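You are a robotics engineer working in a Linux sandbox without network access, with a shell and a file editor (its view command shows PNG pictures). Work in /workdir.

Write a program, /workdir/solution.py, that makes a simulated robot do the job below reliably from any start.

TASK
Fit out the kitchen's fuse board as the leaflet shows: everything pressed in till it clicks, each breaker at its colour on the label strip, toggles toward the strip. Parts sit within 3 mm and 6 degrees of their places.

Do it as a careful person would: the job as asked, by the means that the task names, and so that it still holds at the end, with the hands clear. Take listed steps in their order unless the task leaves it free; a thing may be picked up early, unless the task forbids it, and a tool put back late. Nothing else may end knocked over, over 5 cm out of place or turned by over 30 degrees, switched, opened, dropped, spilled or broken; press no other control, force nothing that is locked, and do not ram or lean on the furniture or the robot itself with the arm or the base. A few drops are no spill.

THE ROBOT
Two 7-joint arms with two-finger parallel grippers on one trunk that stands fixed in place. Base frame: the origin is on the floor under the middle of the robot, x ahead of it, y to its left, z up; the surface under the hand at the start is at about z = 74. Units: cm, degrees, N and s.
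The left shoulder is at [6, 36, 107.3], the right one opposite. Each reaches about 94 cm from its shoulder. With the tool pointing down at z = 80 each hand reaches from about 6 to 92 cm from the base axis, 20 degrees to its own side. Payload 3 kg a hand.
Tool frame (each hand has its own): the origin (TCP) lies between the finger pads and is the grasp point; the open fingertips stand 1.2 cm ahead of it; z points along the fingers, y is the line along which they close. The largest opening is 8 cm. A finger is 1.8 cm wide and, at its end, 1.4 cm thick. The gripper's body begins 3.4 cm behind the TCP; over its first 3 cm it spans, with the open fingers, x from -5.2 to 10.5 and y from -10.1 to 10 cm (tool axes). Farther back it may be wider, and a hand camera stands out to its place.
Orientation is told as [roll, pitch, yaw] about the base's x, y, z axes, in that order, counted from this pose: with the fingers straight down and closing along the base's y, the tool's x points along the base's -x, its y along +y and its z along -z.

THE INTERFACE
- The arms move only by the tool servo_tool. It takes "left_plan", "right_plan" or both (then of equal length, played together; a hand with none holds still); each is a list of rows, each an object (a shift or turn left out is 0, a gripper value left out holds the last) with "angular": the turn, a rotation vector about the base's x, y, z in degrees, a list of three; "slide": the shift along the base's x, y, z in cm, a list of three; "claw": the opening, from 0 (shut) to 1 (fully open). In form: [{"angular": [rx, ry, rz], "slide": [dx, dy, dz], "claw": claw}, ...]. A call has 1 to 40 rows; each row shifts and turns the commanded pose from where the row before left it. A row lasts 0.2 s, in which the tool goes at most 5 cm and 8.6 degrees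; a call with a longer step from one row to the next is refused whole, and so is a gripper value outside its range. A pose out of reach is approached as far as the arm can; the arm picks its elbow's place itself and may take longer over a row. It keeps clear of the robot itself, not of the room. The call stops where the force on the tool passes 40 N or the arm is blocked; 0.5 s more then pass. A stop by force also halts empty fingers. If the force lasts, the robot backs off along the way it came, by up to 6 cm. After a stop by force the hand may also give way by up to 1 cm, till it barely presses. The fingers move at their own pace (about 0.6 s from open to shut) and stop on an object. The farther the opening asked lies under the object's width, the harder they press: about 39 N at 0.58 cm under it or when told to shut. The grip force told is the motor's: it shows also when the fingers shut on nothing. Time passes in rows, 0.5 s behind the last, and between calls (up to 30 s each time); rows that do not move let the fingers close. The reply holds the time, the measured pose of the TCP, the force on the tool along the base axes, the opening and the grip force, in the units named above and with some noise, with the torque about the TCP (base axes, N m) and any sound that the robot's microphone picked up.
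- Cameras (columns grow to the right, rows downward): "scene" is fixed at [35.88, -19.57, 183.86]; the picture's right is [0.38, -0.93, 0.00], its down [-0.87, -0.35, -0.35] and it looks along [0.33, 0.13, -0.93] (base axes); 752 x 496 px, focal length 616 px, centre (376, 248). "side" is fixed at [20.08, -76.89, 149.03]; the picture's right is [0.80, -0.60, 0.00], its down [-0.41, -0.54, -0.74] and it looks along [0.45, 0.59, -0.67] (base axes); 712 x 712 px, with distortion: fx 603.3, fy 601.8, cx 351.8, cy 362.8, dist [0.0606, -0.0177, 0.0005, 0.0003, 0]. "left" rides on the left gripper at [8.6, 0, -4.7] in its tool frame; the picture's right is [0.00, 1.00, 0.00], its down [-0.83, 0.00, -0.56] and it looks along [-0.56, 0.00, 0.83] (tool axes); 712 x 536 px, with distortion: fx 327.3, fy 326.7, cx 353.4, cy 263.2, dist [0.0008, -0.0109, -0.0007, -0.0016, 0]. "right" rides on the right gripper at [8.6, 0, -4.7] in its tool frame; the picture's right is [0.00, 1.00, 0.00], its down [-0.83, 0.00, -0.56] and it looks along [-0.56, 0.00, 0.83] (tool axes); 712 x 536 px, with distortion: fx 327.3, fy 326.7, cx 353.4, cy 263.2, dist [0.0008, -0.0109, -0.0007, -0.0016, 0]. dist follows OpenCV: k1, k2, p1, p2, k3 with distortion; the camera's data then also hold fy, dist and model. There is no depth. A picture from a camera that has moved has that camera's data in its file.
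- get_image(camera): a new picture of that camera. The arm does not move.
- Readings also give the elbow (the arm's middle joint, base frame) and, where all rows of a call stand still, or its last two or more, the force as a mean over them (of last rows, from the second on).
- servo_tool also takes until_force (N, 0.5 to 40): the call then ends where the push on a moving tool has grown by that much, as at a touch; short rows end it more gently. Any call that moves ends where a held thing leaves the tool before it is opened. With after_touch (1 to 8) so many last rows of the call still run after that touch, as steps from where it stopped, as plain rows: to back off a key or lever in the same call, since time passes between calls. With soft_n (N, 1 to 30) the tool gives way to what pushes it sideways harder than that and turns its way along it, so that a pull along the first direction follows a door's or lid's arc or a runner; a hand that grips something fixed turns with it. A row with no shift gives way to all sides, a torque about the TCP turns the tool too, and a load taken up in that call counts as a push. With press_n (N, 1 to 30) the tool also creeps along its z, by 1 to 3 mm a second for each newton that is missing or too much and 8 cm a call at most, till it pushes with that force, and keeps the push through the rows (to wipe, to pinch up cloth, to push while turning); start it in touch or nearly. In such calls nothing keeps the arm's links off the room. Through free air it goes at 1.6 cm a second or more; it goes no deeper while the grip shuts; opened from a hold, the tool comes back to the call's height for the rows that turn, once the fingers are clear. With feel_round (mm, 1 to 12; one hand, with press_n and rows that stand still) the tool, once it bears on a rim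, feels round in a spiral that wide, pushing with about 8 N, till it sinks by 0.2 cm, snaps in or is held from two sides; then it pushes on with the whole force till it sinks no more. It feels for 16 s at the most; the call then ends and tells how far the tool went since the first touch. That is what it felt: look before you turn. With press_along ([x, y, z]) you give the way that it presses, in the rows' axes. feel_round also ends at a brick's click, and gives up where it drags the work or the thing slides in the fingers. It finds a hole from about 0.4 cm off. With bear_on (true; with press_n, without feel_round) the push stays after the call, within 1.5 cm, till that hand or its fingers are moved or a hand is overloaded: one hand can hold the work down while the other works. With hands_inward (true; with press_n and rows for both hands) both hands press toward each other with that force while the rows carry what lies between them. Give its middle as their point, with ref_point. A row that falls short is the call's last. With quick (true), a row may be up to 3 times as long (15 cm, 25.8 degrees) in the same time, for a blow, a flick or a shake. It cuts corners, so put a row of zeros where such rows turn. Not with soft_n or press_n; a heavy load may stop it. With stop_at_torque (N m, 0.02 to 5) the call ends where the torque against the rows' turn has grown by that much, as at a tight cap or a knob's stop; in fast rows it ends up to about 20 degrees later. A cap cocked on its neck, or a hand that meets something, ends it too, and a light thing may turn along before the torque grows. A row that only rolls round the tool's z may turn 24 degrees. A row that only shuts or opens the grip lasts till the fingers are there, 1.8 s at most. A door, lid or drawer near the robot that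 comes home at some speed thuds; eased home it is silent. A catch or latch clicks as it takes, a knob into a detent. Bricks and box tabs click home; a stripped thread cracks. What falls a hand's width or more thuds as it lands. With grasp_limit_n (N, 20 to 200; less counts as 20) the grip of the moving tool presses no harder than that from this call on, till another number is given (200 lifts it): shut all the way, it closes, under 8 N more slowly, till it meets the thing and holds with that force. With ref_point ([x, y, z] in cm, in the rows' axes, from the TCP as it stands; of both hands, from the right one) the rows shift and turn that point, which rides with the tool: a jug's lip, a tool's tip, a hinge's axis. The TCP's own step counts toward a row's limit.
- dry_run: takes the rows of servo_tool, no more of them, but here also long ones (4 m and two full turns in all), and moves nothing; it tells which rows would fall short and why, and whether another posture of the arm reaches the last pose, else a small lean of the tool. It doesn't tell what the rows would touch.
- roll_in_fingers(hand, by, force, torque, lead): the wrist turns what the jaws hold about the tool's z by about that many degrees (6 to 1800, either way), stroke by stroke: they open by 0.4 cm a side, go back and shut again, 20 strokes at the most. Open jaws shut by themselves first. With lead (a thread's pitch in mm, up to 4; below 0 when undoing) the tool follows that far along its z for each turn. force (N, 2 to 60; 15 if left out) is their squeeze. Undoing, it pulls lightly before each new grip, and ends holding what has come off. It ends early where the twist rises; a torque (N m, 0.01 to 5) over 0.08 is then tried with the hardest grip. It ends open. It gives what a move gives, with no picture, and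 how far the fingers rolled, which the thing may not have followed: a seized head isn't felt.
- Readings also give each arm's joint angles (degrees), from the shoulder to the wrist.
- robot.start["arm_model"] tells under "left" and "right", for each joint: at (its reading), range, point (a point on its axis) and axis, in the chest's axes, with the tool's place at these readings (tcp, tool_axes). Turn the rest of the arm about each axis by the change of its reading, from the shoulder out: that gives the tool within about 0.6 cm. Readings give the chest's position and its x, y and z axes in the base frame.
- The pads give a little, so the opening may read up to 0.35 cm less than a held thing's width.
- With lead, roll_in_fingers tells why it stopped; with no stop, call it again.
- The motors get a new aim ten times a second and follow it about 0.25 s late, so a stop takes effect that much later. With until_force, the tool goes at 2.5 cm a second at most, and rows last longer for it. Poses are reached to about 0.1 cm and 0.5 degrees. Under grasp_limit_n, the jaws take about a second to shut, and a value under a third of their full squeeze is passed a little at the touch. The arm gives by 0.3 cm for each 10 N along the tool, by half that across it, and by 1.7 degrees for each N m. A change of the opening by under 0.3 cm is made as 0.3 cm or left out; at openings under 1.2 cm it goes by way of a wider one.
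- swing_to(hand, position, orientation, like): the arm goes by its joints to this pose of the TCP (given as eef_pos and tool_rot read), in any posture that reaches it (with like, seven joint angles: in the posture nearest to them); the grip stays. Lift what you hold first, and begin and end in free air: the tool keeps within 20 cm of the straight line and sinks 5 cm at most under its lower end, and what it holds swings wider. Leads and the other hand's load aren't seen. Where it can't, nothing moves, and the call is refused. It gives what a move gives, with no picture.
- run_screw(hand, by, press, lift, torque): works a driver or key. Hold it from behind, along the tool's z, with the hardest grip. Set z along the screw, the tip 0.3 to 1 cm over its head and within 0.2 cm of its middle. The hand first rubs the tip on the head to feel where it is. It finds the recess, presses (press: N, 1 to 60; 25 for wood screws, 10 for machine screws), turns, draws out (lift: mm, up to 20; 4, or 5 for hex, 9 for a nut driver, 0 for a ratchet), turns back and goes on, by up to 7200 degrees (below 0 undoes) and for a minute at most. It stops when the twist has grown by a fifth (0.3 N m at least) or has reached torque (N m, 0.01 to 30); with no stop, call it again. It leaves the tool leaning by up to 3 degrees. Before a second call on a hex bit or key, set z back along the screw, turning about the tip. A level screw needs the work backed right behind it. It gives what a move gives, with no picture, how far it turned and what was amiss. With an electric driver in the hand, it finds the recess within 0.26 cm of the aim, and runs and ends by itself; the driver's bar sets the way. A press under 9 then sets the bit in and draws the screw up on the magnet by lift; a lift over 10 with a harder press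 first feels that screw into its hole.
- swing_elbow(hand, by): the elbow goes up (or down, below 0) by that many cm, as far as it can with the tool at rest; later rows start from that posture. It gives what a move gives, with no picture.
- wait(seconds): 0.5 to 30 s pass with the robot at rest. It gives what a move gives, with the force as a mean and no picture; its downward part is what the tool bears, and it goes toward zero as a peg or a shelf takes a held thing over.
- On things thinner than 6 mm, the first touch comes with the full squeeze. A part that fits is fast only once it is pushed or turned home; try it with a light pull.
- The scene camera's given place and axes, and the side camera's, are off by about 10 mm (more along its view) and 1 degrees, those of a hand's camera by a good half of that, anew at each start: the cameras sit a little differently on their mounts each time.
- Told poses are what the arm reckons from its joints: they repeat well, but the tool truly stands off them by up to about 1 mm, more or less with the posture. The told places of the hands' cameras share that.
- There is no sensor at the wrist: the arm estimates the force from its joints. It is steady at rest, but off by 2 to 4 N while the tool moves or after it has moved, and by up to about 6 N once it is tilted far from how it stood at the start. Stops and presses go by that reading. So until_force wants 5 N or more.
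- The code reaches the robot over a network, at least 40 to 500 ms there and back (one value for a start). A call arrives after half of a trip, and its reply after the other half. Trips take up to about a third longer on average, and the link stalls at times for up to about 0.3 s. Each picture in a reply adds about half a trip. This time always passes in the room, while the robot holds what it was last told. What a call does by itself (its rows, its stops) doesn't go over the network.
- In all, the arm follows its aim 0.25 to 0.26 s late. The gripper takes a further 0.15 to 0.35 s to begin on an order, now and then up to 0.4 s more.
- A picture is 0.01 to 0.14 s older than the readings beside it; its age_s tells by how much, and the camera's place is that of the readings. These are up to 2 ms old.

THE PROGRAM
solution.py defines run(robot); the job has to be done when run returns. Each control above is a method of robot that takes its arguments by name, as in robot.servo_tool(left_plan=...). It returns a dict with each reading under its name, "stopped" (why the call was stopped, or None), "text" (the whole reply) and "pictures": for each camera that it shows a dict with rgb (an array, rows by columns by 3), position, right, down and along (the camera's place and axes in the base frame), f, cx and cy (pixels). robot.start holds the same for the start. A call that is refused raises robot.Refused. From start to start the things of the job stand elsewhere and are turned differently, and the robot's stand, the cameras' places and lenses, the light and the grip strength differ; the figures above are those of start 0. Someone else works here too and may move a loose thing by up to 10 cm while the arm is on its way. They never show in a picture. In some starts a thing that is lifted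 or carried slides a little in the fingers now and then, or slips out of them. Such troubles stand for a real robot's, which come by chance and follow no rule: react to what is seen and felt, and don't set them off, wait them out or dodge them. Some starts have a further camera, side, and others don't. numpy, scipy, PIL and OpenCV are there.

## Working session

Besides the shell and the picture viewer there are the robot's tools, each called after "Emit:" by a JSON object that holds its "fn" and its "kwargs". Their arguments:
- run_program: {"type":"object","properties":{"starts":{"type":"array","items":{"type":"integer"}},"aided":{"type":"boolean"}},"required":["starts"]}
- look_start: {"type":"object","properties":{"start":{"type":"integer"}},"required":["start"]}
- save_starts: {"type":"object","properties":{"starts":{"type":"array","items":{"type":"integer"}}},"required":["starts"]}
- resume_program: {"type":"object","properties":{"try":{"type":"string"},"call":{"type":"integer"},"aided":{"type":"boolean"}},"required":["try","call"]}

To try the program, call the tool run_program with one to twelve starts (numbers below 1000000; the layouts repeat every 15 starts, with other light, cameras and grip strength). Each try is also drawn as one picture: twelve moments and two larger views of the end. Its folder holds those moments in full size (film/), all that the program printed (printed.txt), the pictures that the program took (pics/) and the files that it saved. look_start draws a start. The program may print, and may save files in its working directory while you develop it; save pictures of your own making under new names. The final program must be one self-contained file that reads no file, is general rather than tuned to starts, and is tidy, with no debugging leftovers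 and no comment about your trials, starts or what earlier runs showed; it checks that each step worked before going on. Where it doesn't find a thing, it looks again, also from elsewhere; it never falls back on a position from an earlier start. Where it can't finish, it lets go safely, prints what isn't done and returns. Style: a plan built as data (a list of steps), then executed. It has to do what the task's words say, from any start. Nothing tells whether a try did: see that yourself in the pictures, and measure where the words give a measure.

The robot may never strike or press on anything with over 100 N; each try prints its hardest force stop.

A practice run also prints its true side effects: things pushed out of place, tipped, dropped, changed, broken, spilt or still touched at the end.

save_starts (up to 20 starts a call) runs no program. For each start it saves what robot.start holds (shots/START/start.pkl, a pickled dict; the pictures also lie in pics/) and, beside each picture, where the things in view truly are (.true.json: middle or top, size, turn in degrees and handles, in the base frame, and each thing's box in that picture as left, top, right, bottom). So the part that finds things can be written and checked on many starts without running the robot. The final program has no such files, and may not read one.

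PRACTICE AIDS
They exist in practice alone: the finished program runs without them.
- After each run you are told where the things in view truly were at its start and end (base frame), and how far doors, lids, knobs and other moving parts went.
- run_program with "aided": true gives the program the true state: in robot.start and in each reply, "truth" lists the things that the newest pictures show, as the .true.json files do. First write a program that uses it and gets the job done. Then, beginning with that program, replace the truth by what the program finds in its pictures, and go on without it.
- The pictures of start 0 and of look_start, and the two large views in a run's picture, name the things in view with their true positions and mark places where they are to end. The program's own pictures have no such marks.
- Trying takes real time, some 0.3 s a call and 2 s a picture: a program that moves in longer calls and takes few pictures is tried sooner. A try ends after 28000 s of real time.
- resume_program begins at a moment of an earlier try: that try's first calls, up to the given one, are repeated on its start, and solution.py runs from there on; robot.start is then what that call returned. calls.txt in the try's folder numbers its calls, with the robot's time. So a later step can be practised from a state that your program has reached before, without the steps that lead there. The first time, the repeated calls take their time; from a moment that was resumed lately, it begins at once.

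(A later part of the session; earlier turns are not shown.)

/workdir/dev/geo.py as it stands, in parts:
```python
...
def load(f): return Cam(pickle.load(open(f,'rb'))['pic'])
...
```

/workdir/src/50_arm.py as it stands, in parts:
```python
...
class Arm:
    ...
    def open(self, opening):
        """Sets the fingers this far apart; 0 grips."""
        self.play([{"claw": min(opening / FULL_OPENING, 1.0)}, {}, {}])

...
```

```bash
cd /workdir; cat src/50* src/60*
```

```text
# -------------------------------------------------------------------- arms

DOWN = np.diag([-1.0, 1.0, -1.0, 1.0])
FULL_OPENING = 8.0
FULL_STRETCH = 71.8  # from the shoulder to the middle of the wrist
FOREARM = Solids.of([(-3.5, 19, -11.5, 11.5, -5, 5)])


class Trouble(Exception):
    """A step did not go as it should."""


def tool_at(position, heading=0.0, lean=(0, 0, 0)):
    """The tool pointing down, turned to a heading and then leant by a level rotation vector."""
    return frame(position, lean) @ frame(turn=np.multiply.outer(heading, UP)) @ DOWN


class Arm:
    """What one arm can reach, and its moves."""

    def __init__(self, robot, side):
        self.robot, self.side, self.state = robot, side, robot.start
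        self.shoulder = np.add(robot.start["chest position"], robot.start["arm_model"][side]["point"][0])
        self.outward = np.sign(self.shoulder[1])
        self.rest = tool_at(self.shoulder + (34, 27 * self.outward, -4))
        self.clicked = False

    def reading(self, name):
        return self.state[f"{self.side}_{name}"]

    @property
    def pose(self):
        turn = Rotation.from_euler("xyz", self.reading("tool_rot"), degrees=True).as_rotvec(degrees=True)
        return frame(self.reading("eef_pos"), turn) @ DOWN

    def wrist(self, tools):
        """The wrist's middle as seen from the shoulder, and the axis that it bends about."""
        along = tools[..., :3, 2]
        flange = tools[..., :3, 3] - 20.7 * along - self.shoulder
        hinge = unit(np.cross(along, flange))
        return flange - 8.8 * np.cross(hinge, along), hinge

    def stretch(self, tools):
        return np.linalg.norm(self.wrist(tools)[0], axis=-1)

    def forearm(self, tools):
        wrist, hinge = self.wrist(tools)
        poses = frame(self.shoulder + wrist)
        poses[..., :3, :3] = np.stack([-unit(wrist), hinge, np.cross(hinge, unit(wrist))], -1)
        return FOREARM.at(poses)

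    def bearing(self, tools):
        """The tools' lean, their heading on the turn that the last joint allows, and that joint's twist."""
        along, place = tools[..., :3, 2], tools[..., :3, 3] - self.shoulder
        lean = unit(np.cross(along, UP)) * np.degrees(np.arccos(np.clip(-along[..., 2:], -1, 1)))
        level = frame(turn=-lean) @ tools @ DOWN
        heading = np.degrees(np.arctan2(level[..., 1, 0], level[..., 0, 0]))
        azimuth = np.degrees(np.arctan2(place[..., 1], place[..., 0]))
        twist = (self.outward * (azimuth - heading) + 135) % 360 - 180
        return lean, azimuth - self.outward * (twist + 45), twist

    def strain(self, tools):
        """How awkward each tool pose is for this arm; inf if out of its reach."""
        lean, _, twist = self.bearing(tools)
        tilt, stretch = np.degrees(np.arccos(np.clip(-tools[..., 2, 2], -1, 1))), self.stretch(tools)
        strain = (tilt / 30) ** 2 + np.exp(1.4 * np.minimum(stretch - 70.3, 2)) + (twist / 150) ** 8
        return np.where((tilt < 62) & (stretch < FULL_STRETCH) & (abs(twist) < 158), strain, np.inf)

    def drawn_in(self, tools, stretch):
        """The tool poses, shifted toward the shoulder where they would stretch the arm farther than this."""
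        for _ in range(6):
            excess = np.maximum(self.stretch(tools) - stretch, 0)[..., None]
            tools = frame(excess * unit((self.shoulder - tools[..., :3, 3]) * (1, 1, 0))) @ tools
        return tools

    def path(self, *waypoints):
        """Poses about a row apart through the waypoints, turning the way that the wrist can."""
        poses = [waypoints[0][None]]
        for ends in map(np.array, zip(waypoints, waypoints[1:])):
            lean, heading, _ = self.bearing(ends)
            start, end = np.c_[ends[:, :3, 3], heading, lean]
            count = max(np.linalg.norm((end - start)[:3]) / 3.5, np.linalg.norm((end - start)[3:]) / 7)
            steps = np.linspace(start, end, int(count) + 2)[1:]
            poses.append(self.drawn_in(tool_at(steps[:, :3], steps[:, 3], steps[:, 4:]), max(70.5, *self.stretch(ends))))
        return np.concatenate(poses)

    def can_follow(self, *waypoints):
        """Asks the robot whether the tool can go on from where it is through the waypoints."""
        poses = self.path(self.pose, *waypoints)
        poses = poses[np.linspace(0, len(poses) - 1, min(len(poses), 40)).round().astype(int)]
        rows = [{"slide": (b[:3, 3] - a[:3, 3]).tolist(), "angular": turn_between(a, b).tolist()}
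                for a, b in zip(poses, poses[1:])]
        try:
            return "fall short" not in self.robot.dry_run(**{f"{self.side}_plan": rows})["text"]
        except self.robot.Refused:
            return False

    def play(self, rows, **options):
        """Runs the rows; returns why they were stopped, or None."""
        for first in range(0, len(rows), 40):
            self.state = self.robot.servo_tool(**{f"{self.side}_plan": rows[first:first + 40]}, **options)
            self.clicked |= "snap" in self.state["text"]
            if self.state["stopped"]:
                break
        if "left the tool" in (self.state["stopped"] or ""):
            raise Trouble("the part left the fingers")
        return self.state["stopped"]

    def follow(self, poses, stride=4.5, **options):
        rows = []
        for a, b in zip(poses, poses[1:]):
            slide, turn = b[:3, 3] - a[:3, 3], turn_between(a, b)
            count = int(max(np.linalg.norm(slide) / stride, np.linalg.norm(turn) / 8)) + 1
            rows += [{"slide": (slide / count).tolist(), "angular": (turn / count).tolist()}] * count
        return self.play(rows + [{}], **options)

    def go(self, *waypoints, within=0.4, **options):
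        """Moves through the waypoints, and on till the tool is this near the last."""
        for remaining in (waypoints, waypoints[-1:], waypoints[-1:]):
            if self.follow(self.path(self.pose, *remaining), **options):
                raise Trouble("the hand met something on its way")
            miss = np.linalg.norm(self.pose[:3, 3] - waypoints[-1][:3, 3])
            miss = max(miss, np.linalg.norm(turn_between(self.pose, waypoints[-1])) / 6)
            if miss < within:
                return
        if miss > within + 0.3:
            raise Trouble("the arm did not get there")

    def lower(self, tool, stride=0.25):
        """Goes slowly down toward a pose till it touches something; returns whether it did."""
        return bool(self.follow(np.array([self.pose, tool]), stride, until_force=6))

    def lift(self):
        """Rises clear in one row, which also takes back the give of a press."""
        self.play([{"slide": [0, 0, 4.5]}, {}])

    def feel(self):
        """Feels round, bearing lightly on a rim, till the held part sinks."""
        self.play([{}] * 3, press_n=8, press_along=[0, 0, -1], feel_round=3)

    def press(self):
        """Presses straight down, yielding sideways; returns whether something clicked."""
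        self.play([{}] * 10, press_n=30, press_along=[0, 0, -1], soft_n=3)
        return self.clicked

    def open(self, opening):
        """Sets the fingers this far apart; 0 grips."""
        self.play([{"claw": min(opening / FULL_OPENING, 1.0)}, {}, {}])

    @property
    def holding(self):
        return self.reading("finger_force") > 10 and self.reading("opening") > 0.4

# --------------------------------------------------------- choosing a grip

TABLE = Solids.of([(0, 200, -200, 200, TABLE_Z - 5, TABLE_Z)])
EXTRA_MOVE = 6.0


def grips_on(axis, span):
    """Tool poses that close along one axis of a box from all round it, the fingertips just inside its far faces."""
    box, closing = Solids.of(span), np.eye(3)[axis]
    start = np.eye(4)
    start[:3, 1:3] = np.c_[closing, UP if axis < 2 else (0, 1, 0)]
    start[:3, 0] = np.cross(start[:3, 1], start[:3, 2])
    tools = frame(turn=np.outer(np.arange(0, 360, 5), closing)) @ start @ np.array([[np.eye(4)], [HALF_TURN]])
    across, along = tools[..., :3, 0], tools[..., :3, 2]
    depth = box.half - 1.2 * abs(along) - 0.9 * abs(across)
    tools[..., :3, 3] = box.mid + np.sign(along) * depth * (abs(along) > 0.45)
    return tools.reshape(-1, 4, 4)


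def handles_of(kind):
    """Where the pads can bear on a part, as rows of closing axis, box and how much less it is liked."""
    if kind == "grommet":
        return [(1, (-1.3, 1.3, -1.49, 1.49, 0.87, 1.45), 0.5), (1, (-0.9, 0.9, -1.49, 1.49, 0.3, 1.45), 0)]
    if kind.endswith("bar"):
        return ([(1, (-x, x, -3.5, 3.5, z, 1.9), cost) for x, z, cost in ((1.3, 0.3, 0), (0.5, 0.3, 1), (1.3, 0.85, 2))]
                + [(0, (-0.7, 0.7, y - 1.3, y + 1.3, z, 1.9), cost + abs(y))
                   for y in (-2.5, 0, 2.5) for z, cost in ((0.3, 0.5), (0.85, 2))]
                + [(2, (-0.5, 0.5, -1.3, 1.3, 0, 2.5), 2)])
    side = SHAPES[kind].solids.half[0, 1]
    inner = (0.2 - side, side - 0.2)
    return ([(0, (-2.25, 2.25, -1.7, 1.1, 4.8, 6.6), 0), (0, (-2.25, 2.25, *inner, 4.8, 6.6), 0.5),
             (2, (-0.4, 1.6, *inner, 0.4, 6.6), 2)]
            + [(1, (-1.3, 1.3, -side, side, z, 6.6), cost) for z, cost in ((3.4, 0.3), (4.6, 1))]
            + [(1, (x - 1.3, x + 1.3, -side, side, 0.4, 3.4), 2) for x in (-2.3, 2.3)]
            + [(2, (x - 1.0, x + 1.0, *inner, 0, 4.62), 3) for x in (-3.4, 3.4)])


class Grips:
    """The ways to hold one kind of part, as tool poses in its frame by turn and grip.

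    A grommet can be held at any turn. A bar can be taken askew, since the closing jaws straighten it."""

    def __init__(self, kind):
        found = []
        for axis, span, cost in handles_of(kind):
            tools, width = grips_on(axis, span), span[2 * axis + 1] - span[2 * axis]
            gaps = hand_at(tools, width + 1.0).gaps(SHAPES[kind].solids, 1).reshape(len(tools), -1)
            found += [(tool, width, cost, i % 3 == 0) for i, tool in enumerate(tools)
                      if gaps[i, :6].min() > 0.1 and gaps[i, 6:].min() > 0.4]
        tools, self.widths, costs, self.common = map(np.array, zip(*found))
        turns = np.array({"grommet": range(0, 360, 15), "bar": (0, -15, 15, -30, 30, -45, 45, -60, 60),
                          "module": (0,)}[kind.split()[-1]], float)[:, None]
        skews = abs(turns) * kind.endswith("bar")
        self.tools = nudged(tools, turns[..., None] * (0, 0, 0, 0, 0, 1), tools[:, :3, 3] * kind.endswith("bar"))
        self.openings = np.minimum(self.widths + 1.6 + 3 * np.tan(np.radians(skews)), FULL_OPENING)
        self.costs = np.where((skews > 0) & (self.widths > 2), np.inf, costs + 2 * (skews > 0) + (skews / 20) ** 2)
        self.askew = skews[:, 0] > 0


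GRIPS = {kind: Grips(kind) for kind in SHAPES}


@dataclass
class Move:
    """One arm takes a part and brings it to a goal, which is its seat or a stop on the table."""
    arm: Arm
    part: Part
    approach: np.ndarray
    opening: float
    grip: np.ndarray
    width: float
    goal: np.ndarray
    seats: bool
    cost: float

    @property
    def ends(self):
        """The tool's poses as it takes the part and as it leaves it."""
        return self.part.pose @ self.approach, self.goal @ self.grip


@dataclass
class Planner:
    """Chooses the next move among the things as they stand, shunning pairs of (arm, tool pose) that failed."""
    arms: list
    table: tuple
    ground: Solids
    fixed: Solids
    parts: list
    shunned: list

    def obstacles(self, *without):
        return self.fixed + solids_of(part for part in self.parts if part not in without)

    def crowding(self, solids, obstacles):
        gaps = solids.gaps(obstacles, 0.9)
        return np.where((gaps < 0.15) | (solids.gaps(self.ground, 0.1) < 0.08), np.inf, (0.9 - gaps) ** 2)

    def ease(self, kind, pose, obstacles, taking=False, wanted=True):
        """The cost of holding a part at a pose, by arm, turn and grip."""
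        grips = GRIPS[kind]
        tools = pose @ grips.tools
        costs = np.full((len(self.arms), *grips.costs.shape), np.inf)
        live = np.isfinite(grips.costs) & wanted & (~grips.askew[:, None] | (taking and pose[2, 2] > 0.99))
        live &= tools[..., 2, 2] < -0.4
        costs[:, live] = np.array([arm.strain(tools[live]) for arm in self.arms]) + grips.costs[live] / 2
        live = np.isfinite(costs).any(0)
        hands = hand_at(tools[live], grips.openings[live], np.broadcast_to(grips.widths, live.shape)[live])
        hands = hands.grown(np.tile(0.2 * (FINGER_SIDES == 0), live.sum())[:, None])
        costs[:, live] += self.crowding(hands, obstacles).reshape(-1, len(HAND)).sum(1)
        for arm, arm_costs in zip(self.arms, costs):
            live = np.isfinite(arm_costs)
            arm_costs[live] += self.crowding(arm.forearm(tools[live]), obstacles)
        for arm, failed in self.shunned:
            unlike = np.linalg.norm((tools - failed)[..., :3, :] * (1, 1, 1, 0.1), axis=(-2, -1))
            costs[self.arms.index(arm)] += EXTRA_MOVE * np.maximum(1.5 - 2 * unlike, 0)
        return costs

    def able(self, costs):
        return [arm for arm, arm_costs in zip(self.arms, costs) if np.isfinite(arm_costs).any()] or self.arms

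    def spots(self, part, obstacles, arm_sets, avoid):
        """Roomy places on the table within easy reach of one arm of each set, and what each costs."""
        points, margin = self.table[0][::3, ::3].reshape(-1, 3), self.table[1][::3, ::3].ravel()
        points, margin = points[margin > 4], margin[margin > 4]
        room = Solids.of([(0, 0, 0, 0, 0, 5)]).at(frame(points)).gaps(obstacles, 9)
        costs = (9 - room) ** 2 / 16 + np.maximum(9 - margin, 0) ** 2 / 8 + np.linalg.norm(points - part.centre, axis=1) / 25
        if avoid is not None:
            costs += np.maximum(20 - np.linalg.norm(points - avoid, axis=1), 0)
        reach = [np.min([np.hypot(*(points - arm.shoulder).T[:2]) for arm in arms], 0) for arms in arm_sets]
        merit, chosen = costs + (np.maximum(np.array(reach) - 76, 0) ** 2).sum(0) / 12, []
        for _ in range(10):
            chosen.append(merit.argmin())
            merit[np.linalg.norm(points - points[chosen[-1]], axis=1) < 4] = np.inf
        return zip(points[chosen], costs[chosen])

    def stops(self, part, ends, avoid=None):
        """Poses on the table, with the cost of holding the part there, that suit the grips used at the ends."""
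        obstacles, lying = self.obstacles(part), not part.standing
        wanted = GRIPS[part.kind].common & lying
        for costs in ends:
            wanted[np.argsort(costs.min((0, 1)))[:25]] = True
        rests = RESTS[[0] + lying * {"grommet": [3], "bar": [3, 4], "module": [1, 2]}[part.kind.split()[-1]]]
        turned = (frame(turn=np.outer(np.arange(0, 360, 30), UP))[:, None] @ rests).reshape(-1, 4, 4)
        stops = []
        for point, cost in self.spots(part, obstacles, map(self.able, ends), avoid):
            poses = turned[np.r_[0, np.flatnonzero(turned[:, 2, 2] < 0.5)]] if part.kind == "grommet" else turned
            poses = on_table(part.shape, frame(point - poses[:, :3, :3] @ part.shape.centre) @ poses)
            stops += [(pose, self.ease(part.kind, pose, obstacles, wanted=wanted) + cost / 2) for pose in poses
                      if part.shape.solids.at(pose).gaps(obstacles, 1).min() >= 1]
        return stops

    def cheapest(self, part, taking, goals, seat=None):
        """The best move, given the cost of taking the part and pairs of (pose, cost of leaving it there)."""
        grips = GRIPS[part.kind]
        totals = np.array([costs.min(1) for _, costs in goals]) + taking.min(1)
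        goal, arm, choice = np.unravel_index(totals.argmin(), totals.shape)
        pose, leaving = goals[goal]
        here, there = ((costs[arm, :, choice].argmin(), choice) for costs in (taking, leaving))
        return Move(self.arms[arm], part, grips.tools[here], grips.openings[here], grips.tools[there],
                    grips.widths[choice], pose, pose is seat, totals.min())

    def taking(self, part, *without):
        return self.ease(part.kind, part.pose, self.obstacles(part, *without), taking=True)

    def clear_away(self, blocker, place):
        """The move that takes a part out of the way of a place."""
        taking = self.taking(blocker)
        return self.cheapest(blocker, taking, [(blocker.pose, taking + np.inf)] + self.stops(blocker, [taking], place))

    def next_move(self, kind, seat):
        """The first move of the easiest way to bring any part of this kind to a seat."""
        ways = [(part, self.taking(part), 1.5 * self.ease(kind, seat, self.obstacles(part)))
                for part in self.parts if part.kind == kind]
        moves = [self.cheapest(part, taking, [(seat, seating)], seat) for part, taking, seating in ways]
        for way in sorted(ways, key=lambda way: way[1].min()):
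            if min(move.cost for move in moves) < 2 * EXTRA_MOVE:
                break
            moves.append(self.detour(*way, seat))
        return min(moves, key=lambda move: move.cost)

    def detour(self, part, taking, seating, seat):
        """The first move of the easiest way to a seat by stops on the table, or with neighbours moved first."""
        goals, freely = [(seat, seating)], self.taking(part, *self.parts)
        stops = self.stops(part, [np.minimum(taking, freely + 2 * EXTRA_MOVE), seating])
        for _ in range(3):
            onward = np.min([costs.min(1) for _, costs in goals], 0)
            goals[1:] = [(pose, costs + (costs.min(1) + onward).min() + EXTRA_MOVE) for pose, costs in stops]
        best, least = self.cheapest(part, taking, goals, seat), self.cheapest(part, freely, goals).cost
        others = sorted((p for p in self.parts if p is not part), key=lambda p: np.linalg.norm(p.centre - part.centre))
        for blockers in itertools.chain(*(itertools.combinations(others[:6], count) for count in (1, 2, 3))):
            extra = 2 * EXTRA_MOVE * len(blockers)
            if least + extra >= best.cost:
                break
            cost = self.cheapest(part, self.taking(part, *blockers), goals).cost + extra
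            if cost < best.cost:
                first = min((self.clear_away(blocker, part.centre) for blocker in blockers), key=lambda move: move.cost)
                if np.isfinite(first.cost):
                    best, best.cost = first, cost
        return best
```

```bash
cd /workdir; cat src/70* src/80* src/90*
```

```text
# ------------------------------------------------- what stands where, as seen

# Where each hand looks from: its aim's distance to its own side of the board, heading inward, height and tilt.
TOUR = ((33, -90, 32, 0), (33, 0, 32, 0), (33, 90, 32, 0), (4, 70, 26, 0), (0, 0, 26, 0), (0, -90, 26, 0), (0, -170, 26, 20))
CAMERA_IN_TOOL = np.array([8.6, 0, -4.7])
GAZE_IN_TOOL = np.array([-0.44, 0, 0.9])
# How a held part may have moved: across the pads, downward and swung about them. The slightest come first.
SLIDES = sorted(itertools.product((0, -0.7, 0.7), (0, -0.4, 0.4, 0.8, 1.2, 1.6), (0, -12, 12)),
                key=lambda slide: np.linalg.norm(np.divide(slide, (0.5, 1, 8))))


class Bench:
    """The board, the leaflet and the parts, kept up to date from the cameras."""

    def __init__(self, robot):
        self.robot, self.rng = robot, np.random.default_rng(0)
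        self.arms = [Arm(robot, side) for side in ("right", "left")]
        self.board, self.table, self.leaflet = None, None, NOTHING
        self.mounts, self.palettes = {}, {}
        self.loose, self.fitted = [], []

    @property
    def ground(self):
        return TABLE + BOARD.solids[:1].at(self.board)

    @property
    def fixed(self):
        return BOARD.solids[1:].at(self.board) + self.leaflet + solids_of(self.fitted)

    def things(self, *without):
        return self.fixed + solids_of(part for part in self.loose if part not in without)

    def make_room_for(self, arm):
        for other in self.arms:
            if other is not arm and np.linalg.norm(other.pose[:3, 3] - other.rest[:3, 3]) > 2:
                other.go(raised(other.pose, max(TABLE_Z + 22 - other.pose[2, 3], 0)), other.rest, within=2)

    def look(self, arm):
        picture = self.robot.get_image(camera=arm.side)["pictures"][arm.side]
        view = View(arm.side, picture, hand_at(arm.pose, arm.reading("opening") + 0.6)[:6].grown(0.2))
        view.correct(self.mounts.get(arm.side, np.zeros(6)))
        return view

    def look_from(self, arm, target, heading, height, tilt=0):
        """Takes a picture with the camera aimed at a point of the table from this height."""
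        tool = tool_at((0, 0, 0), heading) @ frame(turn=(0, tilt, 0))
        gaze = tool[:3, :3] @ GAZE_IN_TOOL
        tool[:3, 3] = (*target[:2], TABLE_Z + 1) + gaze * height / gaze[2] - tool[:3, :3] @ CAMERA_IN_TOOL
        tool = arm.drawn_in(tool, 70)
        self.make_room_for(arm)
        if arm.follow(arm.path(arm.pose, raised(arm.pose, max(tool[2, 3] - arm.pose[2, 3], 0)), tool)):
            raise Trouble("the hand met something on its way")
        return self.look(arm)

    def tour(self, turn=0):
        """Pictures of the board and of both its sides, from all round."""
        views = []
        for arm in self.arms:
            arm.open(FULL_OPENING)
            views += [self.look_from(arm, apply(self.board, (0, arm.outward * aside, 0)),
                                     arm.outward * (heading + turn), height, tilt) for aside, heading, height, tilt in TOUR]
        return views

    def overviews(self):
        """Pictures that may show the whole board: from the fixed cameras, then from each hand."""
        self.make_room_for(None)
        for camera in ("scene", "side"):
            if camera in self.robot.start["pictures"]:
                yield View(camera, self.robot.get_image(camera=camera)["pictures"][camera])
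        for arm in self.arms:
            yield self.look_from(arm, (arm.shoulder[0] + 68, 12 * arm.outward), 0, 45)

    def find_board(self):
        """Places the board, and calibrates the hands' cameras on it. Returns the pictures taken."""
        for overview in self.overviews():
            self.board = match_board(overview)
            if self.board is None:
                continue
            views, sightings = self.tour(), []
            for view in sorted(views, key=lambda view: np.linalg.norm(view.eye - self.board[:3, 3])):
                pose = sight_board(view, self.board, 2.4 if sightings else 4.8)
                if pose is not None:
                    sightings.append((view, pose))
                    self.board = flat(*pose[:2, 3], yaw_of(pose))
            if all(sum(view.camera == arm.side for view, _ in sightings) >= 3 for arm in self.arms):
                self.board, self.mounts = calibrate(sightings)
                for view in views:
                    view.correct(self.mounts[view.camera])
                return views
        raise Trouble("the board was not found")

    def evidence(self, views, parts=()):
        """The pictures, with the fixed things and these loose parts accounted for."""
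        evidence = [Evidence(view, self.palettes[view.camera]) for view in views]
        for seen in evidence:
            seen.explain(BOARD.solids.at(self.board), BOARD.materials)
            seen.explain(BOARD_MARKINGS.at(self.board) + self.leaflet)
            for part in (*self.fitted, *parts):
                seen.explain(part.solids, part.shape.materials)
        return evidence

    def learn_room(self, views):
        """Finds the colours, the leaflet and the table in the first pictures. Returns the labels of the strip."""
        self.palettes = {arm.side: learn_palette([view for view in views if view.camera == arm.side], self.board)
                         for arm in self.arms}
        self.leaflet = find_leaflet(self.evidence(views), self.board, self.rng).grown(0.5)
        evidence = self.evidence(views)
        self.table = find_table(evidence, self.board)
        return read_strip(evidence, self.board)

    def find_parts(self, views, kinds):
        """Confirms the known loose parts and seeks the rest, the most colourful first. Returns the kinds not found."""
        evidence, known, self.loose = self.evidence(views), self.loose, []
        missing = sorted(kinds, key=lambda kind: kind.split()[0] in ("black", "white", "grommet"))

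        def accept(part, enough):
            if part.quality > enough and part.kind in missing:
                missing.remove(part.kind)
                self.loose.append(part)
                for seen in evidence:
                    seen.explain(part.solids, part.shape.materials)

        for part in known:
            if part.standing:
                blockers = (self.fixed + solids_of(other for other in known if other is not part)).grown(0.1)
                accept(settle(part, best_views(evidence, part.centre), blockers, (0.3, 0.3, 0, 0, 0, 5)), 0.35)
        for standing, enough in ((True, 0.35), (False, 0.12)):
            for kind in list(missing):
                found = [find_part(kind, evidence, self.table, self.things().grown(0.1), self.rng, upright)
                         for upright in {True, standing}]
                accept(max(found, key=lambda part: part.quality + 0.1 * part.standing), enough)
        return missing

    def survey(self, kinds, views=()):
        """Finds the loose parts, looking again from other sides for any that is missing."""
        views = list(views or self.tour())
        if self.find_parts(views, kinds):
            self.find_parts(views + self.tour(turn=-30), kinds)

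    def check_place(self, arm, part):
        """Refines where a part is by a look from just above it; returns whether it was seen there."""
        view, blockers = self.look(arm), self.things(part)
        spread = (0.4, 0.4, 0, 0, 0, 4) if part.standing else (0.25, 0.25, 0.25, 3, 3, 3)
        for shift in sorted(itertools.product((0, -0.7, 0.7), (0, -0.7, 0.7), [0]), key=np.linalg.norm):
            pose, share = refine(part.shape, frame(shift) @ part.pose, [view], blockers, spread, (0.5, 0.35, 0.25, 0.15, 0.15))
            if share > 0.7:
                part.pose = pose
                if part.has_toggle and toggle_lead(part, [view], blockers) < -0.15:
                    part.pose = pose @ HALF_TURN
                return True
        return False

    def check_hold(self, arm, view, part, grip):
        """The grip on a held part as the picture shows it; the part may have slid or swung in the fingers."""
        tool, fits = arm.pose, []
        for shift, drop, swing in SLIDES:
            start = nudged(np.linalg.inv(grip), (*((shift, 0, 0) - drop * tool[2, :3] * (1, 0, 1)), 0, swing, 0), np.zeros(3))
            values, share = fit_outline(part.shape, [view], lambda v: tool @ nudged(start, v, np.zeros(3)),
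                                        (0.25, 0.05, 0.25, 0.7, 3, 0.7), (0.35, 0.25, 0.15, 0.1, 0.1))
            held = nudged(start, values, np.zeros(3))
            change = np.linalg.norm((held @ grip)[:3, 3]) + np.linalg.norm(turn_between(np.eye(4), held @ grip)) / 12
            fits.append((share - 0.04 * change, held))
            if fits[-1][0] > 0.86:
                break
        merit, held = max(fits, key=lambda fit: fit[0])
        if merit < 0.5:
            raise Trouble(f"the {part.kind} is not held as it was taken")
        return np.linalg.inv(held)

    def check_seat(self, view, seat, blockers):
        """The seat as this picture shows the board around it."""
        values, _ = fit_outline(BOARD, [view], lambda v: nudged(self.board, v, seat[:3, 3]),
                                (0.1, 0.1, 0.04, 0.1, 0.1, 0.15), (0.3, 0.2, 0.15, 0.1), blockers)
        return nudged(seat, values)

# ----------------------------------------------------------------- the job

BAR_COLOURS = ("green", "blue", "blue")  # from left to right, as the leaflet shows them
TALLEST_PART = Solids.of([(0, 200, -200, 200, TABLE_Z - 5, TABLE_Z + 7.3)])


@dataclass
class Step:
    """A kind of part to be pressed into a seat, which is a pose in the board's frame."""
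    kind: str
    seat: np.ndarray
    place: str


def make_plan(labels):
    """The leaflet's steps in its order: grommets, bars, then the modules from left to right."""
    rows = list(zip((10, 0, -10), ("left", "middle", "right"), BAR_COLOURS))
    return ([Step("grommet", frame((HOLE_X, y, FLOOR - 0.75)), f"{name} hole") for y, name, _ in rows]
            + [Step(f"{colour} bar", frame((RIB_X, y, FLOOR)), f"{name} rib") for y, name, colour in rows]
            + [Step(f"{colour} module", frame((RAIL_X, y, FLOOR + 0.2)), f"label {number} of the strip")
               for number, (colour, y) in enumerate(labels, 1)])


class Fitter:
    """Carries out steps: takes parts, brings them over and presses them home."""

    def __init__(self, bench):
        self.bench, self.shunned, self.doubted = bench, [], []

    def choose(self, step):
        """The easiest next move toward a step that the arm can really make."""
        bench = self.bench
        planner = Planner(bench.arms, bench.table, bench.ground, bench.fixed, bench.loose, self.shunned)
        if all(part.kind != step.kind for part in bench.loose):
            raise Trouble(f"no {step.kind} was found")
        for _ in range(8):
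            move = planner.next_move(step.kind, bench.board @ step.seat)
            if not np.isfinite(move.cost):
                break
            bench.make_room_for(move.arm)
            taking, leaving = move.ends
            way = raised(taking, 10), taking, raised(taking, 10), raised(leaving, 10), leaving
            if move.arm.can_follow(*way):
                return move
            self.shunned.append((move.arm, leaving if move.arm.can_follow(*way[:3]) else taking))
        raise Trouble(f"no grip on the {step.kind} was found")

    def travel(self, arm, tool, carried=None, grip=None):
        """Brings the tool above a pose, at the least height that clears everything on the way."""
        obstacles = self.bench.things(carried) + TALLEST_PART
        for height in np.arange(max(tool[2, 3] + 3, TABLE_Z + 9), TABLE_Z + 36, 0.7):
            waypoints = raised(arm.pose, max(height - arm.pose[2, 3], 0)), raised(tool, height - tool[2, 3])
            path = arm.path(*waypoints)
            moving = hand_at(path, FULL_OPENING, 0) + arm.forearm(path)
            if carried:
                moving += carried.shape.solids.grown(0.6).at(path @ np.linalg.inv(grip))
            if moving.gaps(obstacles, 1).min() >= 1:
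                return arm.go(*waypoints)
        raise Trouble("there is no clear way")

    def reach(self, move):
        """Brings the open hand over the part and looks at it; returns whether the move still suits its pose."""
        arm, part, planned = move.arm, move.part, move.part.pose
        arm.open(move.opening)
        self.travel(arm, part.pose @ move.approach)
        if not self.bench.check_place(arm, part) and all(np.linalg.norm(part.centre - p) > 0.5 for p in self.doubted):
            self.doubted.append(part.centre)
            raise Trouble(f"the {part.kind} is not where it was seen")
        return np.linalg.norm((part.pose - planned)[:3] * (4, 4, 4, 1)) < 0.8

    def take(self, move):
        arm, part = move.arm, move.part
        tool = part.pose @ move.approach
        arm.go(raised(tool, arm.pose[2, 3] - tool[2, 3]), within=0.15)
        if arm.lower(tool, stride=0.5):
            raise Trouble(f"the hand met something on its way down to the {part.kind}")
        arm.go(tool, within=0.15, until_force=8)
        arm.open(0)
        part.pose = arm.pose @ np.linalg.inv(move.grip)
        if abs(arm.reading("opening") - move.width) > 0.45:
            raise Trouble(f"the fingers did not close on the {part.kind} as they should")

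    def sight(self, move):
        """Measures the hold and the goal in one picture; returns the goal."""
        view = self.bench.look(move.arm)
        move.grip = self.bench.check_hold(move.arm, view, move.part, move.grip)
        if not move.seats:
            return move.goal
        held = move.part.shape.solids.at(move.arm.pose @ np.linalg.inv(move.grip))
        return self.bench.check_seat(view, move.goal, (solids_of(self.bench.fitted + self.bench.loose) + held).grown(0.2))

    def set_down(self, move):
        arm = move.arm
        self.travel(arm, move.goal @ move.grip, move.part, move.grip)
        tool = self.sight(move) @ move.grip
        arm.go(raised(tool, arm.pose[2, 3] - tool[2, 3]))
        if not (arm.lower(raised(tool, 0.6), stride=0.5) or arm.lower(raised(tool, -0.8))):
            raise Trouble(f"the {move.part.kind} did not meet the table")
        arm.open(move.width + 1.6)
        arm.lift()
        move.part.pose = move.goal

    def press_home(self, move):
        arm, is_module = move.arm, move.part.kind.endswith("module")
        aside, hover = frame((0, -0.4 * is_module, 0)), 2.8 if is_module else 1.5
        self.travel(arm, move.goal @ aside @ move.grip, move.part, move.grip)
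        tool = self.sight(move) @ aside @ move.grip
        arm.go(raised(tool, arm.pose[2, 3] - tool[2, 3]), within=0.15)
        arm.lower(raised(tool, hover), stride=0.5)
        for _ in range(3):
            tool = self.sight(move) @ frame((0, -0.03 * is_module, 0)) @ move.grip
            arm.clicked = False
            arm.go(raised(tool, hover), within=0.05, until_force=12)
            arm.lower(raised(tool, -0.1))
            if arm.pose[2, 3] - tool[2, 3] > 0.3:
                arm.feel()
            miss = arm.pose[:3, 3] - tool[:3, 3]
            if miss[2] < 0.45 and np.hypot(*miss[:2]) < 0.6 and not arm.press():
                arm.play([{"slide": [0, 0, -0.2]}] * 4 + [{}])
            if arm.clicked:
                arm.open(move.width + 1.6)
                arm.lift()
                self.bench.loose.remove(move.part)
                self.bench.fitted.append(Part(move.part.kind, move.goal))
                return
            arm.lift()
        raise Trouble(f"the {move.part.kind} did not click")

    def let_go(self, move):
        """Puts a part that is still held back where it was taken, and gets the hand clear."""
        arm = move.arm
        with suppress(Trouble):
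            if arm.holding:
                self.travel(arm, move.part.pose @ move.grip, move.part, move.grip)
        with suppress(Trouble):
            if arm.holding:
                arm.lower(raised(arm.pose, TABLE_Z - arm.pose[2, 3]), stride=0.4)
        arm.open(max(move.width + 1.6, arm.reading("opening")))
        with suppress(Trouble):
            arm.go(raised(arm.pose, max(TABLE_Z + 14 - arm.pose[2, 3], 0)))

    def carry_out(self, step, kinds):
        """Makes moves till the step's part is home. After any trouble, the parts of these kinds are sought anew."""
        troubles, self.shunned, self.doubted = 0, [], []
        for _ in range(16):
            move = None
            try:
                move = self.choose(step)
                if not self.reach(move):
                    continue
                self.take(move)
                if move.seats:
                    return self.press_home(move)
                self.set_down(move)
            except Trouble as trouble:
                troubles += 1
                if move:
                    self.shunned.append((move.arm, move.ends[0]))
                    self.let_go(move)
                if troubles > 6:
                    raise
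                print(f"{step.place}: {trouble}; looking again.")
                self.bench.survey(kinds)
        raise Trouble("too many moves were needed")


def run(robot):
    bench, plan = Bench(robot), None
    try:
        views = bench.find_board()
        labels = bench.learn_room(views)
        if not labels:
            raise Trouble("the label strip could not be read")
        plan = make_plan(labels)
        bench.survey([step.kind for step in plan], views)
        fitter = Fitter(bench)
        while plan:
            fitter.carry_out(plan[0], [step.kind for step in plan])
            plan.pop(0)
        print("All parts clicked home.")
    except Trouble as trouble:
        print(f"Stopped: {trouble}. Not fitted:", "; ".join(f"{s.kind} at {s.place}" for s in plan) if plan else "everything")
    with suppress(Trouble):
        bench.make_room_for(None)

# ---- development logging only (not part of the final program)
import pickle, time, traceback
LOG=open('log.txt','w');REC=[];NPIC=[0];CALL=[0]
np.set_printoptions(precision=2,suppress=True,linewidth=250)
def log(*a): print(*a,file=LOG,flush=True)
def P6(T): return '%s/%s'%(T[:3,3].round(2),np.degrees(Rotation.from_matrix(T[:3,:3]).as_rotvec()).round(1))
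def wrap(cls,name,after,before=None):
    f=getattr(cls,name)
    def g(*a,**k):
        t=time.time();b=before(*a,**k) if before else None
        try: r=f(*a,**k)
        except Trouble as e:
            log('  !%s: %s'%(name,e));raise
        after(r,b,time.time()-t,*a,**k);return r
    setattr(cls,name,g)
class Spy:
    def __init__(s,robot): s.r=robot;s.start=robot.start;s.Refused=robot.Refused;s.pics=[]
    def servo_tool(s,**k):
        CALL[0]+=1;o=s.r.servo_tool(**k);h='left' if 'left_plan' in k else 'right'
        ex=[l for l in o['text'].split('\n') if not l.startswith(('t:','left_','right_','chest','left j','right j','truth'))]
        log('    c%d %s n%d %s'%(CALL[0],h[0],len(k[h+'_plan']),''.join('%s=%s '%(a[:5],b) for a,b in k.items() if a in('until_force','press_n','feel_round'))),o[h+'_eef_pos'],o[h+'_tool_rot'],'F',o[h+'_ft_force'],'op',o[h+'_opening'],o[h+'_finger_force'],'t',o['t'],[e[:90] for e in ex] or '')
        return o
    def dry_run(s,**k):
        CALL[0]+=1;o=s.r.dry_run(**k)
        if 'fall short' in o['text']: log('    dry',o['text'][:260])
        return o
    def get_image(s,camera):
        CALL[0]+=1;o=s.r.get_image(camera=camera);s.truth=o.get('truth');return o
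    def __getattr__(s,n): return getattr(s.r,n)
def slim(v): return dict(call=v.call,camera=v.camera,pic=v.pic,own=vars(v.own),pose=v.pose,truth=v.truth)
_vi=View.__init__
def vi(s,camera,picture,own=NOTHING):
    _vi(s,camera,picture,own);s.call=CALL[0];s.pic={k:x for k,x in picture.items() if k!='rgb'};s.truth=getattr(SPY[0],'truth',None)
View.__init__=vi
def state(b): return dict(board=b.board,leaflet=vars(b.leaflet),table=b.table if not any(r[0]=='survey' for r in REC) else None,pal=b.palettes,loose=[(p.kind,p.pose.copy()) for p in b.loose],fitted=[(p.kind,p.pose) for p in b.fitted])
LAST=[None];SPY=[None]
wrap(Bench,'look',lambda r,b,t,*a:LAST.__setitem__(0,r))
wrap(Bench,'find_board',lambda r,b,t,s:log('board',P6(s.board),s.mounts,'t%.0f'%t))
def fp(r,b,t,s,views,kinds):
    REC.append(('survey',[slim(v) for v in views],kinds,state(s)))
    log('parts t%.0f missing'%t,r,' '.join('%s(%.1f,%.1f,%.0f q%.2f%s)'%(p.kind.split()[0][:3]+p.kind[-3],*p.centre[:2],yaw_of(p.pose),p.quality,'' if p.standing else ' z%.1f up%s'%(p.centre[2],p.pose[2,:3].round(2))) for p in s.loose))
wrap(Bench,'find_parts',fp)
def ch(m,b,t,s,step):
    f=lambda T:'tilt%.0f head%.0f st%.1f'%(np.linalg.norm(m.arm.bearing(T)[0]),m.arm.bearing(T)[1],m.arm.stretch(T))
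    log('MOVE c%d for %s %s: %s %s %s w%.1f/%.1f %s -> %s %s cost %.1f t%.1f'%(CALL[0],step.kind,step.place,m.arm.side,m.part.kind,m.part.centre,m.width,m.opening,f(m.part.pose@m.approach),'SEAT' if m.seats else m.goal[:2,3],f(m.goal@m.grip),m.cost,t))
wrap(Fitter,'choose',ch)
_cp=Bench.check_place
def cp(s,arm,part):
    p0=part.pose.copy();st=state(s)
    r=_cp(s,arm,part)
    REC.append(('place',slim(LAST[0]),part.kind,p0,part.pose.copy(),st));log('  place',P6(np.linalg.inv(p0)@part.pose),'share %.2f'%SH[-1],r);return r
Bench.check_place=cp
SH=[0];_fo=fit_outline
def fit_outline(*a,**k):
    r=_fo(*a,**k);SH.append(r[1]);del SH[:-60];return r
def hb(s,arm,view,part,grip): SH.clear();REC.append(['hold',slim(view),part.kind,arm.pose,grip,None,state(s)])
def ha(r,b,t,s,arm,view,part,grip):
    REC[-1][5]=r;log('  hold',P6(grip@np.linalg.inv(r)),'share %.2f of %d'%(max(SH),len(SH)))
wrap(Bench,'check_hold',ha,hb)
def cs(r,b,t,s,view,seat,bl): REC.append(('seat',view.call,seat,r));log('  seat',(r-seat)[:3,3],turn_between(seat,r),'share %.2f'%SH[-1])
wrap(Bench,'check_seat',cs)
CUR=[None]
wrap(Fitter,'press_home',lambda *a:None,lambda s,m:CUR.__setitem__(0,m))
wrap(Fitter,'take',lambda *a:None);wrap(Fitter,'reach',lambda *a:None);wrap(Fitter,'set_down',lambda *a:None)
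def off(a): 
    m=CUR[0];T=a.pose@np.linalg.inv(m.grip);return P6(np.linalg.inv(m.goal)@T)
wrap(Arm,'press',lambda r,b,t,a,*x,**k:log('  PRESS',CUR[0].part.kind,'touch',b,'end',off(a),'click',r),lambda a,*x,**k:off(a))
wrap(Arm,'feel',lambda r,b,t,a,*x,**k:log('  FEEL',CUR[0].part.kind,'touch',b,'end',off(a)),lambda a,*x,**k:off(a))
_run=run
def run(robot):
    SPY[0]=Spy(robot);t=time.time()
    try: _run(SPY[0])
    except Exception: log(traceback.format_exc());print(traceback.format_exc()[-600:])
    finally: pickle.dump(REC,open('rec.pk','wb'));print('real %.0f s, %d calls'%(time.time()-t,CALL[0]))
```

```bash
cd /workdir; cat dev/lib.py dev/ed.py build.sh; ls dev; ls runs/016_start54 runs/016_start54/pics; cat runs/016_start54/log.txt | cut -c1-200 | head -40
```

```text
import glob,pickle,time,json,sys,os
for f in sorted(glob.glob('/workdir/src/[1-8]*.py')): exec(compile(open(f).read(),f,'exec'))
def toolpose(o,h):
    T=frame(o[h+'_eef_pos']);T[:3,:3]=Rotation.from_euler('xyz',o[h+'_tool_rot'],degrees=True).as_matrix()@np.diag([-1.,1,-1]);return T
def lv(f,cam):
    d=pickle.load(open(f,'rb'))
    own=NOTHING if cam=='scene' else hand_at(toolpose(d['o'],cam),d['o'][cam+'_opening'])[:6].grown(0.2)
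    v=View(cam,d['pic'],own);v.o=d['o'];v.name=os.path.basename(f)[:-4];return v
def rundir(s): return sorted(glob.glob('/workdir/runs/01[01]_start%d'%s))[-1]
def survey(s):
    r=rundir(s)
    return lv(r+'/s0.pkl','scene'),[lv(r+'/r%d.pkl'%i,'right') for i in range(7)],[lv(r+'/l%d.pkl'%i,'left') for i in range(7)]
def draw(v,things,blockers=NOTHING,sc=1,col=(0,255,0)):
    im=cv2.resize(np.ascontiguousarray(v.rgb[:,:,::-1]),None,fx=sc,fy=sc,interpolation=cv2.INTER_CUBIC)
    for shape,pose in things:
        P=apply(pose,shape.outline[:,0]);k=((shape.outline[:,2]@pose[:3,:3].T)*(v.eye-P)).sum(1)>=0
        k&=v.sees(P,blockers+shape.solids.at(pose).grown(-.04))
        for q in v.project(P[k]): cv2.circle(im,tuple(int(round(a)) for a in ((q+.5)*sc-.5)),0 if sc<2 else 1,col,-1)
    return im if v.camera=='scene' else np.ascontiguousarray(im[::-1,::-1])
def sheet(ims,cols,out='/workdir/v/a.png'):
    H=max(i.shape[0] for i in ims);W=max(i.shape[1] for i in ims)
    ims=[cv2.copyMakeBorder(i,0,H-i.shape[0],0,W-i.shape[1],0) for i in ims]
    while len(ims)%cols: ims.append(ims[0]*0)
    cv2.imwrite(out,np.vstack([np.hstack(ims[k:k+cols]) for k in range(0,len(ims),cols)]))
np.set_printoptions(precision=3,suppress=True,linewidth=200)
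NAMES={'cable grommet':'grommet','green earth bar':'green bar','blue neutral bar':'blue bar','red main switch':'red module','black trip switch':'black module','white blank':'white module'}
def kind_of(n): return NAMES.get(n) or (n.split()[0]+' module' if n.endswith('breaker') else None)
def truth(s):
    T=json.load(open('/workdir/shots/%d/pics/000_scene.true.json'%(s%15)))['things']
    A=[t for v in pickle.load(open(rundir(s)+'/truth.pk','rb')).values() if v for t in v]+T
    out=[]
    for t in A:
        k=kind_of(t['name'])
        if k and not any(np.hypot(*(p[:2,3]-t['centre'][:2]))<.5 for _,p in out): out.append((k,flat(*t['centre'][:2],t['yaw']+90)))
    return out
def calsurvey(s):
    S,R,L=survey(s);B,err=pickle.load(open('/workdir/dev/cal.pk','rb'))[s]
    for v in R+L: v.correct(err[v.camera])
    return S,R,L,B
def load_run(r):
    r=glob.glob('/workdir/runs/%s*'%r)[0];return r,pickle.load(open(r+'/rec.pk','rb'))
def rv(r,d):
    fs=sorted((f for f in glob.glob(r+'/pics/*.png') if '/000_' not in f),key=lambda f:int(os.path.basename(f).split('_')[0]))
    cs=[int(l.split()[0]) for l in open(r+'/calls.txt') if 'get_image' in l];f=fs[cs.index(d['call'])]
    v=View(d['camera'],dict(d['pic'],rgb=cv2.imread(f)[:,:,::-1].copy()),Solids(**d['own']));v.pose=d['pose']@frame(np.array((0,-.56,.83))*.06*(os.path.basename(r)<'016'));v.call=d['call'];v.own.mid=v.own.mid+(os.path.basename(r)<'016')*.3*v.own.axes[:,:,1]*FINGER_SIDES[:len(v.own),None];v.truth=d['truth'];return v
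def crop(v,things,pt,half=110,sc=3,cols=((0,255,0),(0,0,255),(255,0,255)),blockers=NOTHING,txt=''):
    u,w=v.project(pt).round().astype(int);x0,y0=max(0,min(u-half,712-2*half)),max(0,min(w-half,536-2*half))
    im=cv2.resize(np.ascontiguousarray(v.rgb[y0:y0+2*half,x0:x0+2*half,::-1]),None,fx=sc,fy=sc,interpolation=cv2.INTER_CUBIC)
    im=(255*(im/255.)**.7).astype(np.uint8)
    for (shape,pose),col in zip(things,cols):
        P=apply(pose,shape.outline[:,0]);k=((shape.outline[:,2]@pose[:3,:3].T)*(v.eye-P)).sum(1)>=0
        k&=v.sees(P,blockers+shape.solids.at(pose).grown(-.04))
        for q in v.project(P[k]): cv2.circle(im,tuple(int(round(a)) for a in ((q-(x0,y0)+.5)*sc-.5)),1,col,-1)
    im=np.ascontiguousarray(im[::-1,::-1]);cv2.putText(im,'%d %s'%(getattr(v,'call',0),txt),(4,18),0,.6,(0,255,255),2);return im
def sub(f,a,b):
    f='/workdir/'+f;s=open(f).read();assert s.count(a)==1,(f,a,s.count(a));open(f,'w').write(s.replace(a,b))
def between(f,a,b,new):
    f='/workdir/'+f;s=open(f).read();assert s.count(a)==1,(f,a);i=s.index(a);j=s.index(b,i) if b else len(s);open(f,'w').write(s[:i]+new+s[j:])
#!/bin/bash
cd /workdir
if [ "$1" = final ]; then cat src/[0-8]*.py > solution.py; else cat src/[0-9]*.py > solution.py; fi
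python3 -m pyflakes solution.py 2>/dev/null | head; python3 -c "import ast;ast.parse(open('solution.py').read())"; wc -l solution.py
base.py
cal.pk
closeups.py
col.pk
crop.py
dims.pk
ed.py
edgefit.py
fitboard.py
found.pk
geo.py
head.py
lib.py
show.py
t1.py
t_a.py
t_b.py
t_cal.py
t_col.py
t_col2.py
t_dims.py
t_ev.py
t_find.py
t_fit.py
t_hold.py
t_hold2.py
t_pad.py
t_place.py
t_plan.py
t_tab.py
t_tog.py
t_why.py
runs/016_start54:
calls.txt
film
film.png
log.txt
pics
printed.txt
rec.pk
solution.py

runs/016_start54/pics:
000_left.json
000_left.png
000_right.json
000_right.png
000_scene.json
000_scene.png
000_side.json
000_side.png
004_scene.json
004_scene.png
008_right.json
008_right.png
010_right.json
010_right.png
013_right.json
013_right.png
015_right.json
015_right.png
018_right.json
018_right.png
020_right.json
020_right.png
023_right.json
023_right.png
028_left.json
028_left.png
031_left.json
031_left.png
033_left.json
033_left.png
036_left.json
036_left.png
038_left.json
038_left.png
041_left.json
041_left.png
043_left.json
043_left.png
    c1 r n13  [39.96, -63.02, 103.31] [0.0, 0.0, 0.0] F [0.2, -0.8, -0.9] op 8.0 0.0 t 3.3 
    c2 l n16  [39.95, 62.94, 103.35] [-0.1, 0.0, 0.0] F [-0.1, -1.3, -0.7] op 8.0 0.1 t 7.4 
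    c4 r n3  [39.97, -63.04, 103.31] [0.0, 0.0, 0.0] F [1.8, -1.2, -0.2] op 8.0 0.0 t 9.7 
    c5 r n15  [74.6, -54.56, 102.25] [0.2, 0.0, 89.9] F [0.3, 0.5, -0.8] op 8.0 0.1 t 13.6 
    c7 r n15  [67.42, -47.56, 102.32] [-0.4, -0.2, 0.0] F [0.0, -0.1, 0.4] op 8.0 0.1 t 18.1 
    c9 r n15  [74.45, -40.41, 102.35] [0.2, 0.0, -89.9] F [-0.4, -1.8, -1.6] op 8.0 0.1 t 22.5 
    c11 r n10  [73.07, -14.66, 96.23] [0.0, 0.1, -70.2] F [-1.5, -0.2, 0.5] op 8.0 0.0 t 26.1 
    c13 r n13  [70.43, -14.58, 96.32] [-0.1, 0.0, 0.0] F [0.7, -1.5, 0.1] op 8.0 0.1 t 30.2 
    c15 r n15  [74.49, -18.57, 96.26] [0.1, 0.1, 90.0] F [0.0, 0.4, -0.5] op 8.0 0.0 t 34.8 
    c17 r n14  [70.84, -13.88, 93.69] [0.0, 19.7, 170.2] F [-0.2, 1.3, -0.7] op 8.0 0.1 t 39.0 
    c19 l n3  [39.96, 62.94, 103.33] [-0.1, 0.0, 0.0] F [-0.8, -0.2, -0.2] op 8.0 0.1 t 41.0 
    c20 r n27  [40.11, -62.91, 103.22] [0.0, 0.4, -0.2] F [0.0, -2.1, -1.4] op 8.0 0.0 t 47.4 
    c21 l n17  [74.45, 25.55, 102.34] [0.1, -0.1, -90.1] F [-1.2, 0.4, -1.6] op 8.0 0.0 t 52.0 
    c23 l n15  [67.5, 18.55, 102.28] [0.2, 0.2, 0.1] F [-0.4, -0.9, -0.5] op 8.0 0.1 t 56.4 
    c25 l n15  [74.48, 11.42, 102.31] [-0.3, -0.2, 89.9] F [-1.6, 0.7, 1.2] op 8.0 0.0 t 60.9 
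    c27 l n9  [68.38, -10.9, 96.24] [0.3, -0.1, 70.1] F [-1.7, -0.2, 0.0] op 8.0 0.0 t 64.1 
    c29 l n13  [67.63, -12.19, 96.39] [-0.1, 0.0, 0.0] F [0.0, 0.1, -0.6] op 8.0 0.0 t 68.3 
    c31 l n15  [70.73, -7.76, 96.24] [-0.2, 0.2, -89.8] F [-1.6, -1.4, -1.0] op 8.0 0.0 t 72.8 
    c33 l n14  [70.76, -15.26, 93.51] [0.0, 20.2, -170.2] F [0.7, 0.0, 1.5] op 8.0 0.0 t 77.0 
board [ 75.02 -17.31  74.  ]/[ 0.   0.  -0.3] {'left': array([ 0.11,  0.36,  0.75,  0.25, -0.41,  0.44]), 'right': array([-0.12,  0.38, -1.35,  0.38,  0.69, -0.02])} t103
    c35 l n27  [40.02, 63.01, 103.29] [-0.1, 0.0, 0.2] F [-0.3, 0.3, -0.2] op 8.0 0.0 t 88.8 
```

```bash
cd /workdir; cat runs/016_start54/pics/008_right.json | head -c 900; echo; cat runs/016_start54/printed.txt; head -12 runs/016_start54/calls.txt; python3 -c "
import pickle;d=pickle.load(open('shots/0/start.pkl','rb'));print(d.keys());print({k:(v if k!='rgb' else 0) for k,v in d['pictures']['right'].items()})"
```

```text
{"position": [74.61, -63.11, 106.96], "right": [-1.0, 0.0019, 0.0032], "down": [0.0034, 0.8279, 0.5609], "along": [-0.0015, 0.5609, -0.8279], "f": 327.3, "cx": 353.4, "cy": 263.2, "fy": 326.7, "dist": [0.0008, -0.0109, -0.0007, -0.0016, 0], "model": "radial", "age_s": 0.106}
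Stopped: the label strip could not be read. Not fitted: everything
real 116 s, 35 calls
1 3.3 s servo_tool
2 7.4 s servo_tool
3 7.8 s get_image
4 9.7 s servo_tool
5 13.6 s servo_tool
6 14.0 s get_image
7 18.1 s servo_tool
8 18.4 s get_image
9 22.5 s servo_tool
10 22.9 s get_image
11 26.1 s servo_tool
12 26.5 s get_image
dict_keys(['stopped', 'text', 't', 'left_eef_pos', 'left_tool_rot', 'left_ft_force', 'left_ft_torque', 'left_opening', 'left_finger_force', 'left_joint angles', 'left_elbow', 'right_eef_pos', 'right_tool_rot', 'right_ft_force', 'right_ft_torque', 'right_opening', 'right_finger_force', 'right_joint angles', 'right_elbow', 'chest position', 'chest axes', 'pictures', 'arm_model'])
{'position': array([ 54.54, -20.84, 107.07]), 'right': array([-1.e-04,  1.e+00, -7.e-04]), 'down': array([8.268e-01, 4.000e-04, 5.626e-01]), 'along': array([ 5.626e-01, -5.000e-04, -8.268e-01]), 'f': 327.3, 'cx': 353.4, 'cy': 263.2, 'fy': 326.7, 'dist': array([ 0.0008, -0.0109, -0.0007, -0.0016,  0.    ]), 'model': 'radial', 'age_s': 0.094, 'rgb': 0}
```

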